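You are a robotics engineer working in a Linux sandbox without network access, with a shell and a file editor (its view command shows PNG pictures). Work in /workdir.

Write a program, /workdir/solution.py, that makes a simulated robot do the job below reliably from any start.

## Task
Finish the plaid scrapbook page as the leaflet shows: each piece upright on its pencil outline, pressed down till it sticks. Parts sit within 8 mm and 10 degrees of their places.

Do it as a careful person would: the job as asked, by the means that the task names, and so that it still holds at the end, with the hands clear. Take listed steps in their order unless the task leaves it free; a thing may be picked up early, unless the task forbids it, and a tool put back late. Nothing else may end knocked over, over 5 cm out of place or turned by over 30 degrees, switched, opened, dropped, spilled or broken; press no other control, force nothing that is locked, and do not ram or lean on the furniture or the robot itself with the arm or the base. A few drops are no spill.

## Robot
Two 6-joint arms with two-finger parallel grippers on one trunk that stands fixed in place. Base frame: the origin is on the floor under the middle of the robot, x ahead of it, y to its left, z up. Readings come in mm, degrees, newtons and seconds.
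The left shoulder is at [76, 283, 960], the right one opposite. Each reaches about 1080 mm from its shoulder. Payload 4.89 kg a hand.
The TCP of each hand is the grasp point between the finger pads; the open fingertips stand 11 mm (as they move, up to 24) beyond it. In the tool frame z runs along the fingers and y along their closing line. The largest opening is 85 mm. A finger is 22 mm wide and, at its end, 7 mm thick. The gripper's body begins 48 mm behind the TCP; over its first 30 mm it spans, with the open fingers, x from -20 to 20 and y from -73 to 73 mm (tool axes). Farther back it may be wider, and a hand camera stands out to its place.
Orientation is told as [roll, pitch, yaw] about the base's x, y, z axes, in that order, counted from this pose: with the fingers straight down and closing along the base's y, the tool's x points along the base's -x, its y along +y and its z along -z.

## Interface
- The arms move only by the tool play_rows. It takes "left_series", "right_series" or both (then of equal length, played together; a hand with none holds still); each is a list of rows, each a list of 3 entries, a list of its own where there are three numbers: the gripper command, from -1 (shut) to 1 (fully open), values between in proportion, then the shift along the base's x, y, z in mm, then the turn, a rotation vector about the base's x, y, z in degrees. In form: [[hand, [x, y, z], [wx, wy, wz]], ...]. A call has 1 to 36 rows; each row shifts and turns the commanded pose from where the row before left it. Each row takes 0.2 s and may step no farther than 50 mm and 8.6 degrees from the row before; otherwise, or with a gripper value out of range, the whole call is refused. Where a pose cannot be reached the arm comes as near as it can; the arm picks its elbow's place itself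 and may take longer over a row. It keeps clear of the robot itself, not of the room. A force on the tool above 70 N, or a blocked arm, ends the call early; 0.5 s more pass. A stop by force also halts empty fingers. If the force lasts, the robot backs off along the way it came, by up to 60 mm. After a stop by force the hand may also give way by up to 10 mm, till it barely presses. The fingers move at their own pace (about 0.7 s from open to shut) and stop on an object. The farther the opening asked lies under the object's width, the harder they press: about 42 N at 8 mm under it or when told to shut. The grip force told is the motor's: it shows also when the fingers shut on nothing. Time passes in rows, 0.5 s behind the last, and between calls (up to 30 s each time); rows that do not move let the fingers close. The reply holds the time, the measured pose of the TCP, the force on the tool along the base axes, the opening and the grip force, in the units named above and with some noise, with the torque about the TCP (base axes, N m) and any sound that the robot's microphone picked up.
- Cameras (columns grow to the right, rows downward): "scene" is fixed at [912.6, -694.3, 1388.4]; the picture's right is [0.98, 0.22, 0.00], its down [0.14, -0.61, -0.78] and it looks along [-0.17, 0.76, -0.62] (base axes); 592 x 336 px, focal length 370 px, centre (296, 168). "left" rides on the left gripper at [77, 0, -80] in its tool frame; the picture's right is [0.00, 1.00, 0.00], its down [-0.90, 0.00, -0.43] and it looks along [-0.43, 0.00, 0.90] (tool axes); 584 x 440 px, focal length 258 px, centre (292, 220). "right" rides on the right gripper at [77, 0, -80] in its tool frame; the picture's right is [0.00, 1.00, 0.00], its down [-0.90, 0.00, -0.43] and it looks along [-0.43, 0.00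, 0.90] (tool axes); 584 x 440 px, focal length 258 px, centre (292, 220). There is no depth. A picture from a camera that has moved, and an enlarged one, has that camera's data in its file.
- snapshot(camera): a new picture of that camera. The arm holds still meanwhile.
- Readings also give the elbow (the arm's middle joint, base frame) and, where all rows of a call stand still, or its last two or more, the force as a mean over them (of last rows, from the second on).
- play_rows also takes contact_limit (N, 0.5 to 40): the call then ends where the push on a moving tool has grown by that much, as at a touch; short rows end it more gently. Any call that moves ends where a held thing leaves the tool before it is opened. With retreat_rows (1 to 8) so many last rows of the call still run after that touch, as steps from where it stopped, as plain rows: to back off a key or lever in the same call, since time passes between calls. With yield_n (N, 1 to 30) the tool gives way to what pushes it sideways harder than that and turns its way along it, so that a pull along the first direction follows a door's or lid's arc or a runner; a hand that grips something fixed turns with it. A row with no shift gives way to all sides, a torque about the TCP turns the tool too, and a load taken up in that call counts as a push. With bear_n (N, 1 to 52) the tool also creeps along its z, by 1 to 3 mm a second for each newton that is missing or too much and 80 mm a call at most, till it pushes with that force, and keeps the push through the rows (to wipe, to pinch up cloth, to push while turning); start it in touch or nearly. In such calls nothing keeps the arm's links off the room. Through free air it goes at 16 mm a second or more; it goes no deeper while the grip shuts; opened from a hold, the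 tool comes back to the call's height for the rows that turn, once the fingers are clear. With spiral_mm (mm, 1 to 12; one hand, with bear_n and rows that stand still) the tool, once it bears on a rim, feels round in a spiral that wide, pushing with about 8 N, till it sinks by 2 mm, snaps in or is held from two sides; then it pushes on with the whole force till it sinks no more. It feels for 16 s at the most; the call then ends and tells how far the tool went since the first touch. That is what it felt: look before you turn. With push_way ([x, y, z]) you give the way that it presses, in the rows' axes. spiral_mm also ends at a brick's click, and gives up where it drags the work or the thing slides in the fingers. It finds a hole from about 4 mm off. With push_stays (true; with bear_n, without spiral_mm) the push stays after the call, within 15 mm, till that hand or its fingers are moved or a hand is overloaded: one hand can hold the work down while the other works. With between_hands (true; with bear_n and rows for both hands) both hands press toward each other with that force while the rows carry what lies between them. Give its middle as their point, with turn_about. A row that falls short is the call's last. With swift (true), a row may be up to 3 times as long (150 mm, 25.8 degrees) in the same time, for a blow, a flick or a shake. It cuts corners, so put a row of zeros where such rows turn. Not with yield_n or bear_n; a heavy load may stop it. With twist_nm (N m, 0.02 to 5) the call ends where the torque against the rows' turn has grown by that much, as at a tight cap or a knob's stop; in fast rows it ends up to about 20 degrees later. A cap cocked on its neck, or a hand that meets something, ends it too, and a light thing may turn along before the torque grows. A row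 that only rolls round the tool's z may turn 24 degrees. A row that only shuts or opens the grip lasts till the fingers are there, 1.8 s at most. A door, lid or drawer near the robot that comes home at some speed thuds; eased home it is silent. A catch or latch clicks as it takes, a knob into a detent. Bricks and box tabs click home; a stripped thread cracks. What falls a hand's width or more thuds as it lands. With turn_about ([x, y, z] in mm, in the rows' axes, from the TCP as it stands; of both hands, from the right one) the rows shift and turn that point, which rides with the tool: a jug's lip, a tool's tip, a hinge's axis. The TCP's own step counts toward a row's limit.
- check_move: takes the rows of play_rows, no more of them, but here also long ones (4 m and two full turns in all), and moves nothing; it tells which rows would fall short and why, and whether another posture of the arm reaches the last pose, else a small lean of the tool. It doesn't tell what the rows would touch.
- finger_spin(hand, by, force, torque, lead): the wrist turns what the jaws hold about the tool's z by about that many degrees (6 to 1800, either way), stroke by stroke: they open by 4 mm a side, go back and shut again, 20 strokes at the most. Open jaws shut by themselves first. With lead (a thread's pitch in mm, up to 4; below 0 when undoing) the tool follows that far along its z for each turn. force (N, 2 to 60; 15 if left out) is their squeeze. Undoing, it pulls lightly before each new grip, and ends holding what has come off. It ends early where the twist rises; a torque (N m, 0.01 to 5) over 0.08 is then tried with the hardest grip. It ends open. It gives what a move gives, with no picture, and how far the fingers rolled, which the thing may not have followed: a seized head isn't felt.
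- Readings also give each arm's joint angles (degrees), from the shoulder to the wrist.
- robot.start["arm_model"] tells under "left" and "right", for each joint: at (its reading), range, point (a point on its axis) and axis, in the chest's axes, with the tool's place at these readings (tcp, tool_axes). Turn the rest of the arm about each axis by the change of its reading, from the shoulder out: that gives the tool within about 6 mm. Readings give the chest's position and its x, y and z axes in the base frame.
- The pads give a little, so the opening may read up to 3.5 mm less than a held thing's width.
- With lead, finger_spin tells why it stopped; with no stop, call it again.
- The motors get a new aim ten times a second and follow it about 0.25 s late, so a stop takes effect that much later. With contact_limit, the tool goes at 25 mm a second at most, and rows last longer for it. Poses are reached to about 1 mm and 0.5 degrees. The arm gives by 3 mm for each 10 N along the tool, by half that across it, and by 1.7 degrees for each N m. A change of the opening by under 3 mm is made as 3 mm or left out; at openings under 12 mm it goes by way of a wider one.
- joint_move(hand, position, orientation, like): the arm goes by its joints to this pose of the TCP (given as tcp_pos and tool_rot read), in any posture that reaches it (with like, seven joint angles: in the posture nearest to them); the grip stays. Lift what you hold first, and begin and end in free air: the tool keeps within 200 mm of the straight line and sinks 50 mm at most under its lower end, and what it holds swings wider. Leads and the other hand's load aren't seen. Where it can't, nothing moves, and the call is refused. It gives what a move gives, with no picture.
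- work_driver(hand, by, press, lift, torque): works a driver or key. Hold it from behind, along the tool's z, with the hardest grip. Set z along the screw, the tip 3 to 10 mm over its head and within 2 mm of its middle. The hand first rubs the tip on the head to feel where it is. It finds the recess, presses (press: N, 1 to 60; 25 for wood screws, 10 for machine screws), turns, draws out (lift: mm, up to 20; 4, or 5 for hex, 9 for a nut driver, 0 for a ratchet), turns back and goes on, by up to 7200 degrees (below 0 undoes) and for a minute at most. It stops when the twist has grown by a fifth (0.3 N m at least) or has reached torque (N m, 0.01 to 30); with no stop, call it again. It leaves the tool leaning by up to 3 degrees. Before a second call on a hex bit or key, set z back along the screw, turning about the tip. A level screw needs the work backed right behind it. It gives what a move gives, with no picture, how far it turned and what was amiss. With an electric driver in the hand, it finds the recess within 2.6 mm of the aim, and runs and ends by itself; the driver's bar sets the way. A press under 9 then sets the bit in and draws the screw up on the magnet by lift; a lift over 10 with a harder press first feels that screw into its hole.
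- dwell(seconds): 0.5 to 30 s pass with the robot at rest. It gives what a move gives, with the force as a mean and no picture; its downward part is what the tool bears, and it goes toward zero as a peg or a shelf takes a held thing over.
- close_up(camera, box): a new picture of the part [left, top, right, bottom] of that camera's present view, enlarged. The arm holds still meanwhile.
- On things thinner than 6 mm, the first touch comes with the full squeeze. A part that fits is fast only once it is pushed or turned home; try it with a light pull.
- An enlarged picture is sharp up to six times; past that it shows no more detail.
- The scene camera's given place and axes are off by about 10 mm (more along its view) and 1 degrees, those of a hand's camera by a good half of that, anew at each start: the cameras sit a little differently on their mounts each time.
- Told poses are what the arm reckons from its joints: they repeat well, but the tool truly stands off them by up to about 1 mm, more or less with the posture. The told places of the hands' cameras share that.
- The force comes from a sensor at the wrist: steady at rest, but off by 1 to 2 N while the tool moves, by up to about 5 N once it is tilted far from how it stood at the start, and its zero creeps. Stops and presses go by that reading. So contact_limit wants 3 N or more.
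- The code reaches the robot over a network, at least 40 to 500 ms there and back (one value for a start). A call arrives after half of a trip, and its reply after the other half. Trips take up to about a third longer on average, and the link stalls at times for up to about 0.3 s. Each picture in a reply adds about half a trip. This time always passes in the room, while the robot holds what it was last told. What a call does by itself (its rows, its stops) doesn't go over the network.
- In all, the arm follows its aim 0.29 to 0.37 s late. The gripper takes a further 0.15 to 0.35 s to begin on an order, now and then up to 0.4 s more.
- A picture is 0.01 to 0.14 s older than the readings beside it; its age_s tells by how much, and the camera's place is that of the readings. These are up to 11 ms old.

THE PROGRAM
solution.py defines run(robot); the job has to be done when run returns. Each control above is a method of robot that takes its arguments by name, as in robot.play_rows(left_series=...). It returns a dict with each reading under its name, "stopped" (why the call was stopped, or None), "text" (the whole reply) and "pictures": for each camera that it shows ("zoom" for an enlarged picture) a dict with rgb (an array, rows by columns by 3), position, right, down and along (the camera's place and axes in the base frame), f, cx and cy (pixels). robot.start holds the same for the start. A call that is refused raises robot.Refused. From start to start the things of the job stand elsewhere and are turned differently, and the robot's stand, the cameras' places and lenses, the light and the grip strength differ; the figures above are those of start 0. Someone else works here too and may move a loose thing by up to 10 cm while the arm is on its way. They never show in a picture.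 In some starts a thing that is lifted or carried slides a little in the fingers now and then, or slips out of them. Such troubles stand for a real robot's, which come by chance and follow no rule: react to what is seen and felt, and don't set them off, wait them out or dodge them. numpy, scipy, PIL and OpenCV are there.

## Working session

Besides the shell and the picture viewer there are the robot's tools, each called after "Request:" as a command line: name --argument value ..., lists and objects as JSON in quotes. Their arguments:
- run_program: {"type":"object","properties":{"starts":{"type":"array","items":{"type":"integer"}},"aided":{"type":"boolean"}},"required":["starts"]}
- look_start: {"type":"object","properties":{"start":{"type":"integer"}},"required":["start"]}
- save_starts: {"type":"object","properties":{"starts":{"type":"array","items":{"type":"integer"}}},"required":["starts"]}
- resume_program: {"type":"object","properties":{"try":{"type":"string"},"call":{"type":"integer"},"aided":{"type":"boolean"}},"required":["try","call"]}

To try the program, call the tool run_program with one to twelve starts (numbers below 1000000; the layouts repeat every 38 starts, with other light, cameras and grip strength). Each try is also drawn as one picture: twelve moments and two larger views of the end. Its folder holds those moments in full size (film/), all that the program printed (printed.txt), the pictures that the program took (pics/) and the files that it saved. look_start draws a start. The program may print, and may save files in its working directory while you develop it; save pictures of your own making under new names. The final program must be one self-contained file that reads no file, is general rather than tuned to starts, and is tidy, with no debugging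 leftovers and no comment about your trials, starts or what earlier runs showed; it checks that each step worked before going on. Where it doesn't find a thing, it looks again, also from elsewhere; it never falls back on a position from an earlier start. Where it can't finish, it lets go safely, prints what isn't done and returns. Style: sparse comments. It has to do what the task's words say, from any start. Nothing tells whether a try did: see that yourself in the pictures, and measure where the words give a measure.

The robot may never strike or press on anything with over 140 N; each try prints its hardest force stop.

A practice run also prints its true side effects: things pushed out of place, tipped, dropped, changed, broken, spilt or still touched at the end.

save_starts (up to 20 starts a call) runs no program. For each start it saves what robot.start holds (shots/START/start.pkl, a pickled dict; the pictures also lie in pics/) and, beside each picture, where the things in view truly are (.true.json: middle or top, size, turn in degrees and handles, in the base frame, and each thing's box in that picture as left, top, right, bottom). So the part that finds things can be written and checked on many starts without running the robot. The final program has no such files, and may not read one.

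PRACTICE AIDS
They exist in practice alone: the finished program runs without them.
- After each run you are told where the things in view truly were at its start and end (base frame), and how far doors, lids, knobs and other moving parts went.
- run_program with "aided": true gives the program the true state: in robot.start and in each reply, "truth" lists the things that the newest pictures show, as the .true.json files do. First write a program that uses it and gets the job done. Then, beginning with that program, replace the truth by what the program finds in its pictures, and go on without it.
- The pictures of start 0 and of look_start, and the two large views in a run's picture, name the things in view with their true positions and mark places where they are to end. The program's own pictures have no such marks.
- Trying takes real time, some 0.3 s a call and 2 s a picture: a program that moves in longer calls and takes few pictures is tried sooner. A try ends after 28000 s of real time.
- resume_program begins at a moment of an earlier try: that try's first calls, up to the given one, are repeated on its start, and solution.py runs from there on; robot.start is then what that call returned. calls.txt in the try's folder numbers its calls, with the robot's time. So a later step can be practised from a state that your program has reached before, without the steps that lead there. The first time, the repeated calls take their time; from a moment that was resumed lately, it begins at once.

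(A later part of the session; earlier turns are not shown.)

Request:
run_program --starts '[507,503,505,506,508,509,4,12]' --aided true

```text
start 507: the program ran to its end; ended at 1489 s after 655 calls; force stops 0; side effects: none; picture: runs/068_start507/film.png
truly, at the start (base frame, mm): chipboard bauble middle [566.0, 219.0, 755.0], turned -45.0 degrees; striped ornament middle [492.0, 145.0, 755.0], turned -45.0 degrees; chipboard bell middle [417.0, 71.0, 755.0], turned -45.0 degrees; chipboard bow middle [611.0, 166.0, 755.0], turned -45.0 degrees; chipboard bow middle [541.0, 95.0, 755.0], turned -45.0 degrees; chipboard bow middle [470.0, 25.0, 755.0], turned -45.0 degrees; matted snapshot middle [474.0, 269.0, 755.0], turned -45.0 degrees; matted snapshot middle [371.0, 166.0, 755.0], turned -45.0 degrees; title banner middle [972.0, -180.0, 755.0], turned -45.0 degrees; letter j tile middle [933.0, -269.0, 755.0], turned -45.0 degrees; letter u tile middle [841.0, -177.0, 755.0], turned -45.0 degrees; letter l tile middle [979.0, -315.0, 755.0], turned -45.0 degrees; letter y tile middle [887.0, -223.0, 755.0], turned -45.0 degrees; date tag middle [788.0, -272.0, 755.0], turned -45.0 degrees; snowflake disc middle [856.0, -339.0, 755.0], turned -45.0 degrees; snowflake disc middle [904.0, -387.0, 755.0], turned -45.0 degrees
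truly, at the end (base frame, mm): chipboard bauble middle [566.0, 218.0, 755.0], turned -45.0 degrees; striped ornament middle [492.0, 144.0, 755.0], turned -45.0 degrees; chipboard bell middle [418.0, 70.0, 755.0], turned -45.0 degrees; chipboard bow middle [702.0, -87.0, 751.0], turned -45.0 degrees; chipboard bow middle [541.0, 95.0, 755.0], turned -45.0 degrees; chipboard bow middle [708.0, -7.0, 751.0], turned -44.0 degrees; matted snapshot middle [474.0, 268.0, 755.0], turned -45.0 degrees; matted snapshot middle [372.0, 166.0, 755.0], turned -45.0 degrees; title banner middle [973.0, -181.0, 755.0], turned -45.0 degrees; letter j tile middle [934.0, -269.0, 755.0], turned -45.0 degrees; letter u tile middle [842.0, -177.0, 755.0], turned -45.0 degrees; letter l tile middle [980.0, -315.0, 755.0], turned -45.0 degrees; letter y tile middle [888.0, -223.0, 755.0], turned -45.0 degrees; date tag middle [789.0, -273.0, 755.0], turned -45.0 degrees; snowflake disc middle [856.0, -340.0, 755.0], turned -45.0 degrees; snowflake disc middle [904.0, -388.0, 755.0], turned -45.0 degrees
{'corner nudged': 24, 'corner slid': 0, 'cornerslow nudged': 24, 'cornerslow slid': 0, 'flatslow nudged': 24, 'flatslow slid': 0, 'roll12 nudged': 24, 'roll12 slid': 0}

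start 503: the program ran to its end; ended at 1325 s after 654 calls; force stops 0; side effects: none; picture: runs/068_start503/film.png
truly, at the start (base frame, mm): chipboard bauble middle [566.0, 290.0, 755.0], turned -45.0 degrees; striped ornament middle [492.0, 216.0, 755.0], turned -45.0 degrees; chipboard bell middle [417.0, 141.0, 755.0], turned -45.0 degrees; chipboard bow middle [611.0, 237.0, 755.0], turned -45.0 degrees; chipboard bow middle [541.0, 166.0, 755.0], turned -45.0 degrees; chipboard bow middle [470.0, 95.0, 755.0], turned -45.0 degrees; matted snapshot middle [474.0, 339.0, 755.0], turned -45.0 degrees; matted snapshot middle [371.0, 237.0, 755.0], turned -45.0 degrees; title banner middle [972.0, -110.0, 755.0], turned -45.0 degrees; letter j tile middle [933.0, -198.0, 755.0], turned -45.0 degrees; letter u tile middle [841.0, -106.0, 755.0], turned -45.0 degrees; letter l tile middle [979.0, -244.0, 755.0], turned -45.0 degrees; letter y tile middle [887.0, -152.0, 755.0], turned -45.0 degrees; date tag middle [788.0, -202.0, 755.0], turned -45.0 degrees; snowflake disc middle [856.0, -269.0, 755.0], turned -45.0 degrees; snowflake disc middle [904.0, -317.0, 755.0], turned -45.0 degrees
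truly, at the end (base frame, mm): striped ornament middle [492.0, 215.0, 755.0], turned -45.0 degrees; chipboard bell middle [418.0, 141.0, 755.0], turned -45.0 degrees; chipboard bow middle [708.0, 73.0, 750.0], turned -41.0 degrees; chipboard bow middle [700.0, -6.0, 750.0], turned -41.0 degrees; chipboard bow middle [470.0, 95.0, 755.0], turned -45.0 degrees; matted snapshot middle [474.0, 339.0, 755.0], turned -45.0 degrees; matted snapshot middle [372.0, 237.0, 755.0], turned -45.0 degrees; title banner middle [973.0, -110.0, 755.0], turned -45.0 degrees; letter j tile middle [934.0, -198.0, 755.0], turned -45.0 degrees; letter u tile middle [842.0, -106.0, 755.0], turned -45.0 degrees; letter l tile middle [980.0, -244.0, 755.0], turned -45.0 degrees; letter y tile middle [888.0, -152.0, 755.0], turned -45.0 degrees; date tag middle [789.0, -202.0, 755.0], turned -45.0 degrees; snowflake disc middle [856.0, -269.0, 755.0], turned -45.0 degrees; snowflake disc middle [904.0, -317.0, 755.0], turned -45.0 degrees; project board middle [683.0, 25.0, 746.0], turned -45.0 degrees
{'corner nudged': 24, 'corner slid': 1, 'cornerslow nudged': 24, 'cornerslow slid': 0, 'flatslow nudged': 24, 'flatslow slid': 2, 'roll12 nudged': 24, 'roll12 slid': 0}

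start 505: the program ran to its end; ended at 1515 s after 659 calls; force stops 0; side effects: none; picture: runs/068_start505/film.png
truly, at the start (base frame, mm): chipboard bauble middle [566.0, 219.0, 755.0], turned -45.0 degrees; striped ornament middle [492.0, 145.0, 755.0], turned -45.0 degrees; chipboard bell middle [417.0, 71.0, 755.0], turned -45.0 degrees; chipboard bow middle [611.0, 166.0, 755.0], turned -45.0 degrees; chipboard bow middle [541.0, 95.0, 755.0], turned -45.0 degrees; chipboard bow middle [470.0, 25.0, 755.0], turned -45.0 degrees; matted snapshot middle [474.0, 269.0, 755.0], turned -45.0 degrees; matted snapshot middle [371.0, 166.0, 755.0], turned -45.0 degrees; title banner middle [972.0, -180.0, 755.0], turned -45.0 degrees; letter j tile middle [933.0, -269.0, 755.0], turned -45.0 degrees; letter u tile middle [841.0, -177.0, 755.0], turned -45.0 degrees; letter l tile middle [979.0, -315.0, 755.0], turned -45.0 degrees; letter y tile middle [887.0, -223.0, 755.0], turned -45.0 degrees; date tag middle [788.0, -272.0, 755.0], turned -45.0 degrees; snowflake disc middle [856.0, -339.0, 755.0], turned -45.0 degrees; snowflake disc middle [904.0, -388.0, 755.0], turned -45.0 degrees
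truly, at the end (base frame, mm): chipboard bauble middle [567.0, 218.0, 755.0], turned -45.0 degrees; striped ornament middle [492.0, 144.0, 755.0], turned -45.0 degrees; chipboard bell middle [418.0, 70.0, 755.0], turned -45.0 degrees; chipboard bow middle [730.0, -113.0, 750.0], turned -47.0 degrees; chipboard bow middle [542.0, 95.0, 755.0], turned -45.0 degrees; chipboard bow middle [737.0, -29.0, 750.0], turned -43.0 degrees; title banner middle [973.0, -181.0, 755.0], turned -45.0 degrees; letter j tile middle [934.0, -269.0, 755.0], turned -45.0 degrees; letter u tile middle [842.0, -177.0, 755.0], turned -45.0 degrees; letter l tile middle [980.0, -315.0, 755.0], turned -45.0 degrees; letter y tile middle [888.0, -223.0, 755.0], turned -45.0 degrees; date tag middle [789.0, -273.0, 755.0], turned -45.0 degrees; snowflake disc middle [856.0, -340.0, 755.0], turned -45.0 degrees; snowflake disc middle [904.0, -388.0, 755.0], turned -45.0 degrees; plaid layout middle [686.0, -60.0, 747.0], turned -47.0 degrees; project board middle [683.0, -46.0, 746.0], turned -45.0 degrees
{'corner nudged': 24, 'corner slid': 0, 'cornerslow nudged': 24, 'cornerslow slid': 0, 'flatslow again': 1, 'flatslow lifted': 1, 'flatslow nudged': 24, 'flatslow slid': 4, 'roll12 nudged': 24, 'roll12 slid': 0}

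start 506: the program ran to its end; ended at 1479 s after 654 calls; force stops 0; side effects: none; picture: runs/068_start506/film.png
truly, at the start (base frame, mm): chipboard bauble middle [566.0, 290.0, 755.0], turned -45.0 degrees; striped ornament middle [492.0, 216.0, 755.0], turned -45.0 degrees; chipboard bell middle [417.0, 141.0, 755.0], turned -45.0 degrees; chipboard bow middle [611.0, 237.0, 755.0], turned -45.0 degrees; chipboard bow middle [541.0, 166.0, 755.0], turned -45.0 degrees; chipboard bow middle [470.0, 95.0, 755.0], turned -45.0 degrees; matted snapshot middle [474.0, 339.0, 755.0], turned -45.0 degrees; matted snapshot middle [371.0, 237.0, 755.0], turned -45.0 degrees; title banner middle [972.0, -110.0, 755.0], turned -45.0 degrees; letter j tile middle [933.0, -198.0, 755.0], turned -45.0 degrees; letter u tile middle [841.0, -106.0, 755.0], turned -45.0 degrees; letter l tile middle [979.0, -244.0, 755.0], turned -45.0 degrees; letter y tile middle [887.0, -152.0, 755.0], turned -45.0 degrees; date tag middle [788.0, -202.0, 755.0], turned -45.0 degrees; snowflake disc middle [856.0, -269.0, 755.0], turned -45.0 degrees; snowflake disc middle [904.0, -317.0, 755.0], turned -45.0 degrees
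truly, at the end (base frame, mm): striped ornament middle [492.0, 215.0, 755.0], turned -45.0 degrees; chipboard bell middle [418.0, 141.0, 755.0], turned -45.0 degrees; chipboard bow middle [704.0, 68.0, 750.0], turned -47.0 degrees; chipboard bow middle [694.0, -13.0, 750.0], turned -45.0 degrees; chipboard bow middle [471.0, 95.0, 755.0], turned -45.0 degrees; matted snapshot middle [372.0, 237.0, 755.0], turned -45.0 degrees; title banner middle [973.0, -110.0, 755.0], turned -45.0 degrees; letter j tile middle [934.0, -198.0, 755.0], turned -45.0 degrees; letter u tile middle [842.0, -106.0, 755.0], turned -45.0 degrees; letter l tile middle [980.0, -244.0, 755.0], turned -45.0 degrees; letter y tile middle [888.0, -152.0, 755.0], turned -45.0 degrees; date tag middle [789.0, -202.0, 755.0], turned -45.0 degrees; snowflake disc middle [856.0, -269.0, 755.0], turned -45.0 degrees; snowflake disc middle [904.0, -317.0, 755.0], turned -45.0 degrees; project board middle [683.0, 25.0, 746.0], turned -45.0 degrees; plaid layout middle [646.0, 41.0, 747.0], turned -45.0 degrees
{'corner nudged': 24, 'corner slid': 0, 'cornerslow nudged': 24, 'cornerslow slid': 0, 'flatslow nudged': 24, 'flatslow slid': 4, 'roll12 nudged': 24, 'roll12 slid': 1}

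start 508: the program ran to its end; ended at 1422 s after 655 calls; force stops 0; side effects: none; picture: runs/068_start508/film.png
truly, at the start (base frame, mm): chipboard bauble middle [566.0, 219.0, 755.0], turned -45.0 degrees; striped ornament middle [492.0, 145.0, 755.0], turned -45.0 degrees; chipboard bell middle [417.0, 71.0, 755.0], turned -45.0 degrees; chipboard bow middle [611.0, 166.0, 755.0], turned -45.0 degrees; chipboard bow middle [541.0, 95.0, 755.0], turned -45.0 degrees; chipboard bow middle [470.0, 25.0, 755.0], turned -45.0 degrees; matted snapshot middle [474.0, 269.0, 755.0], turned -45.0 degrees; matted snapshot middle [371.0, 166.0, 755.0], turned -45.0 degrees; title banner middle [972.0, -180.0, 755.0], turned -45.0 degrees; letter j tile middle [933.0, -269.0, 755.0], turned -45.0 degrees; letter u tile middle [841.0, -177.0, 755.0], turned -45.0 degrees; letter l tile middle [979.0, -315.0, 755.0], turned -45.0 degrees; letter y tile middle [887.0, -223.0, 755.0], turned -45.0 degrees; date tag middle [788.0, -272.0, 755.0], turned -45.0 degrees; snowflake disc middle [856.0, -339.0, 755.0], turned -45.0 degrees; snowflake disc middle [904.0, -388.0, 755.0], turned -45.0 degrees
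truly, at the end (base frame, mm): chipboard bauble middle [566.0, 219.0, 755.0], turned -45.0 degrees; striped ornament middle [492.0, 144.0, 755.0], turned -45.0 degrees; chipboard bell middle [418.0, 70.0, 755.0], turned -45.0 degrees; chipboard bow middle [705.0, -92.0, 750.0], turned -41.0 degrees; chipboard bow middle [541.0, 95.0, 755.0], turned -45.0 degrees; chipboard bow middle [718.0, -18.0, 750.0], turned -47.0 degrees; matted snapshot middle [372.0, 166.0, 755.0], turned -45.0 degrees; title banner middle [973.0, -181.0, 755.0], turned -45.0 degrees; letter u tile middle [842.0, -177.0, 755.0], turned -45.0 degrees; letter l tile middle [980.0, -315.0, 755.0], turned -45.0 degrees; letter y tile middle [888.0, -223.0, 755.0], turned -45.0 degrees; date tag middle [789.0, -273.0, 755.0], turned -45.0 degrees; snowflake disc middle [856.0, -340.0, 755.0], turned -45.0 degrees; snowflake disc middle [904.0, -388.0, 755.0], turned -45.0 degrees; project board middle [683.0, -46.0, 746.0], turned -45.0 degrees; plaid layout middle [662.0, -41.0, 747.0], turned -45.0 degrees
{'corner nudged': 24, 'corner slid': 0, 'cornerslow nudged': 24, 'cornerslow slid': 0, 'flatslow nudged': 24, 'flatslow slid': 3, 'roll12 nudged': 24, 'roll12 slid': 0}

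start 509: the program ran to its end; ended at 1458 s after 659 calls; force stops 0; side effects: none; picture: runs/068_start509/film.png
truly, at the start (base frame, mm): chipboard bauble middle [566.0, 219.0, 755.0], turned -45.0 degrees; striped ornament middle [492.0, 145.0, 755.0], turned -45.0 degrees; chipboard bell middle [417.0, 71.0, 755.0], turned -45.0 degrees; chipboard bow middle [611.0, 166.0, 755.0], turned -45.0 degrees; chipboard bow middle [541.0, 95.0, 755.0], turned -45.0 degrees; chipboard bow middle [470.0, 25.0, 755.0], turned -45.0 degrees; matted snapshot middle [474.0, 269.0, 755.0], turned -45.0 degrees; matted snapshot middle [371.0, 166.0, 755.0], turned -45.0 degrees; title banner middle [972.0, -180.0, 755.0], turned -45.0 degrees; letter j tile middle [933.0, -269.0, 755.0], turned -45.0 degrees; letter u tile middle [841.0, -177.0, 755.0], turned -45.0 degrees; letter l tile middle [979.0, -315.0, 755.0], turned -45.0 degrees; letter y tile middle [887.0, -223.0, 755.0], turned -45.0 degrees; date tag middle [788.0, -272.0, 755.0], turned -45.0 degrees; snowflake disc middle [856.0, -339.0, 755.0], turned -45.0 degrees; snowflake disc middle [904.0, -388.0, 755.0], turned -45.0 degrees
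truly, at the end (base frame, mm): chipboard bauble middle [566.0, 219.0, 755.0], turned -45.0 degrees; striped ornament middle [492.0, 144.0, 755.0], turned -45.0 degrees; chipboard bell middle [418.0, 70.0, 755.0], turned -45.0 degrees; chipboard bow middle [700.0, -88.0, 750.0], turned -44.0 degrees; chipboard bow middle [541.0, 95.0, 755.0], turned -45.0 degrees; chipboard bow middle [710.0, -10.0, 751.0], turned -45.0 degrees; matted snapshot middle [372.0, 166.0, 755.0], turned -45.0 degrees; title banner middle [973.0, -181.0, 755.0], turned -45.0 degrees; letter j tile middle [934.0, -269.0, 755.0], turned -45.0 degrees; letter u tile middle [842.0, -177.0, 755.0], turned -45.0 degrees; letter l tile middle [980.0, -315.0, 755.0], turned -45.0 degrees; letter y tile middle [888.0, -223.0, 755.0], turned -45.0 degrees; date tag middle [789.0, -273.0, 755.0], turned -45.0 degrees; snowflake disc middle [856.0, -340.0, 755.0], turned -45.0 degrees; snowflake disc middle [904.0, -388.0, 755.0], turned -45.0 degrees; project board middle [683.0, -46.0, 746.0], turned -45.0 degrees
{'corner nudged': 24, 'corner slid': 0, 'cornerslow nudged': 24, 'cornerslow slid': 0, 'flatslow again': 1, 'flatslow lifted': 1, 'flatslow nudged': 24, 'flatslow slid': 3, 'roll12 nudged': 24, 'roll12 slid': 0}

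start 4: the program ran to its end; ended at 1425 s after 654 calls; force stops 0; side effects: none; picture: runs/068_start4/film.png
truly, at the start (base frame, mm): chipboard bauble middle [566.0, 290.0, 755.0], turned -45.0 degrees; striped ornament middle [492.0, 216.0, 755.0], turned -45.0 degrees; chipboard bell middle [417.0, 141.0, 755.0], turned -45.0 degrees; chipboard bow middle [611.0, 237.0, 755.0], turned -45.0 degrees; chipboard bow middle [541.0, 166.0, 755.0], turned -45.0 degrees; chipboard bow middle [470.0, 95.0, 755.0], turned -45.0 degrees; matted snapshot middle [474.0, 339.0, 755.0], turned -45.0 degrees; matted snapshot middle [371.0, 237.0, 755.0], turned -45.0 degrees; title banner middle [972.0, -110.0, 755.0], turned -45.0 degrees; letter j tile middle [933.0, -198.0, 755.0], turned -45.0 degrees; letter u tile middle [841.0, -106.0, 755.0], turned -45.0 degrees; letter l tile middle [979.0, -244.0, 755.0], turned -45.0 degrees; letter y tile middle [887.0, -152.0, 755.0], turned -45.0 degrees; date tag middle [788.0, -202.0, 755.0], turned -45.0 degrees; snowflake disc middle [856.0, -269.0, 755.0], turned -45.0 degrees; snowflake disc middle [904.0, -317.0, 755.0], turned -45.0 degrees
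truly, at the end (base frame, mm): striped ornament middle [492.0, 215.0, 755.0], turned -45.0 degrees; chipboard bell middle [418.0, 141.0, 755.0], turned -45.0 degrees; chipboard bow middle [718.0, 56.0, 750.0], turned -45.0 degrees; chipboard bow middle [711.0, -26.0, 750.0], turned -46.0 degrees; chipboard bow middle [471.0, 95.0, 755.0], turned -45.0 degrees; matted snapshot middle [474.0, 339.0, 755.0], turned -45.0 degrees; matted snapshot middle [372.0, 237.0, 755.0], turned -45.0 degrees; title banner middle [973.0, -110.0, 755.0], turned -45.0 degrees; letter j tile middle [934.0, -198.0, 755.0], turned -45.0 degrees; letter u tile middle [842.0, -106.0, 755.0], turned -45.0 degrees; letter l tile middle [980.0, -244.0, 755.0], turned -45.0 degrees; letter y tile middle [888.0, -152.0, 755.0], turned -45.0 degrees; date tag middle [789.0, -202.0, 755.0], turned -45.0 degrees; snowflake disc middle [856.0, -269.0, 755.0], turned -45.0 degrees; snowflake disc middle [904.0, -317.0, 755.0], turned -45.0 degrees; project board middle [683.0, 24.0, 746.0], turned -45.0 degrees
{'corner nudged': 24, 'corner slid': 0, 'cornerslow nudged': 24, 'cornerslow slid': 0, 'flatslow nudged': 24, 'flatslow slid': 2, 'roll12 nudged': 24, 'roll12 slid': 0}

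start 12: the program ran to its end; ended at 1460 s after 654 calls; force stops 0; side effects: none; picture: runs/068_start12/film.png
truly, at the start (base frame, mm): chipboard bauble middle [566.0, 290.0, 755.0], turned -45.0 degrees; striped ornament middle [492.0, 216.0, 755.0], turned -45.0 degrees; chipboard bell middle [417.0, 141.0, 755.0], turned -45.0 degrees; chipboard bow middle [611.0, 237.0, 755.0], turned -45.0 degrees; chipboard bow middle [541.0, 166.0, 755.0], turned -45.0 degrees; chipboard bow middle [470.0, 95.0, 755.0], turned -45.0 degrees; matted snapshot middle [474.0, 339.0, 755.0], turned -45.0 degrees; matted snapshot middle [371.0, 237.0, 755.0], turned -45.0 degrees; title banner middle [972.0, -110.0, 755.0], turned -45.0 degrees; letter j tile middle [933.0, -198.0, 755.0], turned -45.0 degrees; letter u tile middle [841.0, -106.0, 755.0], turned -45.0 degrees; letter l tile middle [979.0, -244.0, 755.0], turned -45.0 degrees; letter y tile middle [887.0, -152.0, 755.0], turned -45.0 degrees; date tag middle [788.0, -202.0, 755.0], turned -45.0 degrees; snowflake disc middle [856.0, -269.0, 755.0], turned -45.0 degrees; snowflake disc middle [904.0, -317.0, 755.0], turned -45.0 degrees
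truly, at the end (base frame, mm): chipboard bauble middle [566.0, 289.0, 755.0], turned -45.0 degrees; striped ornament middle [492.0, 215.0, 755.0], turned -45.0 degrees; chipboard bell middle [418.0, 141.0, 755.0], turned -45.0 degrees; chipboard bow middle [701.0, 72.0, 750.0], turned -41.0 degrees; chipboard bow middle [687.0, -4.0, 750.0], turned -40.0 degrees; chipboard bow middle [471.0, 95.0, 755.0], turned -45.0 degrees; matted snapshot middle [474.0, 339.0, 755.0], turned -45.0 degrees; matted snapshot middle [372.0, 237.0, 755.0], turned -45.0 degrees; title banner middle [973.0, -110.0, 755.0], turned -45.0 degrees; letter j tile middle [934.0, -198.0, 755.0], turned -45.0 degrees; letter u tile middle [842.0, -106.0, 755.0], turned -45.0 degrees; letter l tile middle [980.0, -244.0, 755.0], turned -45.0 degrees; letter y tile middle [888.0, -152.0, 755.0], turned -45.0 degrees; date tag middle [789.0, -202.0, 755.0], turned -45.0 degrees; snowflake disc middle [856.0, -269.0, 755.0], turned -45.0 degrees; snowflake disc middle [904.0, -317.0, 755.0], turned -45.0 degrees
{'corner nudged': 24, 'corner slid': 1, 'cornerslow nudged': 24, 'cornerslow slid': 1, 'flatslow nudged': 24, 'flatslow slid': 4, 'roll12 nudged': 24, 'roll12 slid': 2}
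```

```bash
cd /workdir; ls; ls dev runs | head -150; cat dev/build.sh; wc -l src/*
```

```text
__pycache__
dev
pics
runs
shots
solution.py
src
start0
dev:
art.py
at1.py
at2.py
base.py
build.sh
cal1.py
check.py
check46.py
drops.py
dropview.py
e1.py
e10.py
e11.py
e12.py
e13.py
e14.py
e15.py
e16.py
e17.py
e18.py
e19.py
e2.py
e20.py
e21.py
e22.py
e23.py
e3.py
e4.py
e5.py
e6.py
e7.py
e8.py
e9.py
ik.py
ld.py
moved.py
rigid.py
sol_v1.py
sol_v3.py
sol_v4.py
sol_v6.py
sol_v7.py
sol_v8.py
src_v4
src_v5
src_v7
stats.py
t1.py
t10.py
t11.py
t12.py
t13.py
t14.py
t15.py
t16.py
t17.py
t18.py
t19.py
t2.py
t20.py
t21.py
t3.py
t4.py
t5.py
t6.py
t7.py
t8.py
t9.py
tile.py
util.py
viz.py
x15.pkl
x7.pkl

runs:
002_start1
004_start0
005_start1
006_start1
007_start4
008_start0
009_start0
010_start0
011_start0
012_start0
012_start3
013_start3
014_start3
015_start100
015_start38
015_start39
015_start40
015_start43
015_start45
015_start49
015_start54
016_start0
016_start1
017_start0
017_start1
018_start1
019_start1
019_start11
019_start16
019_start2
019_start3
019_start5
019_start7
019_start8
020_start10
020_start12
020_start13
020_start14
020_start17
020_start18
020_start19
020_start20
020_start24
020_start27
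020_start6
020_start9
021_start17
022_start9
023_start9
024_start9
025_start9
026_start9
027_start9
028_start9
029_start9
030_start9
031_start15
031_start21
031_start22
031_start23
031_start25
031_start4
032_start26
032_start28
033_start29
033_start30
034_start30
035_start29
036_start29
037_start31
037_start32
037_start33
038_start36
039_start36
#!/bin/bash
cd /workdir
base="src/p0_head.py src/p1_art.py src/p2_see.py src/p3_do.py"
if [ "$1" = final ]; then cat $base | grep -v '^ *log(' > solution.py
elif [ "$1" = drop ]; then cat $base src/p9_log.py src/p8_drop.py > solution.py
else cat $base src/p9_log.py > solution.py; fi
python3 -m py_compile solution.py && wc -l solution.py
   60 src/p0_head.py
  101 src/p1_art.py
  361 src/p2_see.py
  633 src/p3_do.py
   43 src/p8_drop.py
   15 src/p9_log.py
 1213 total
```

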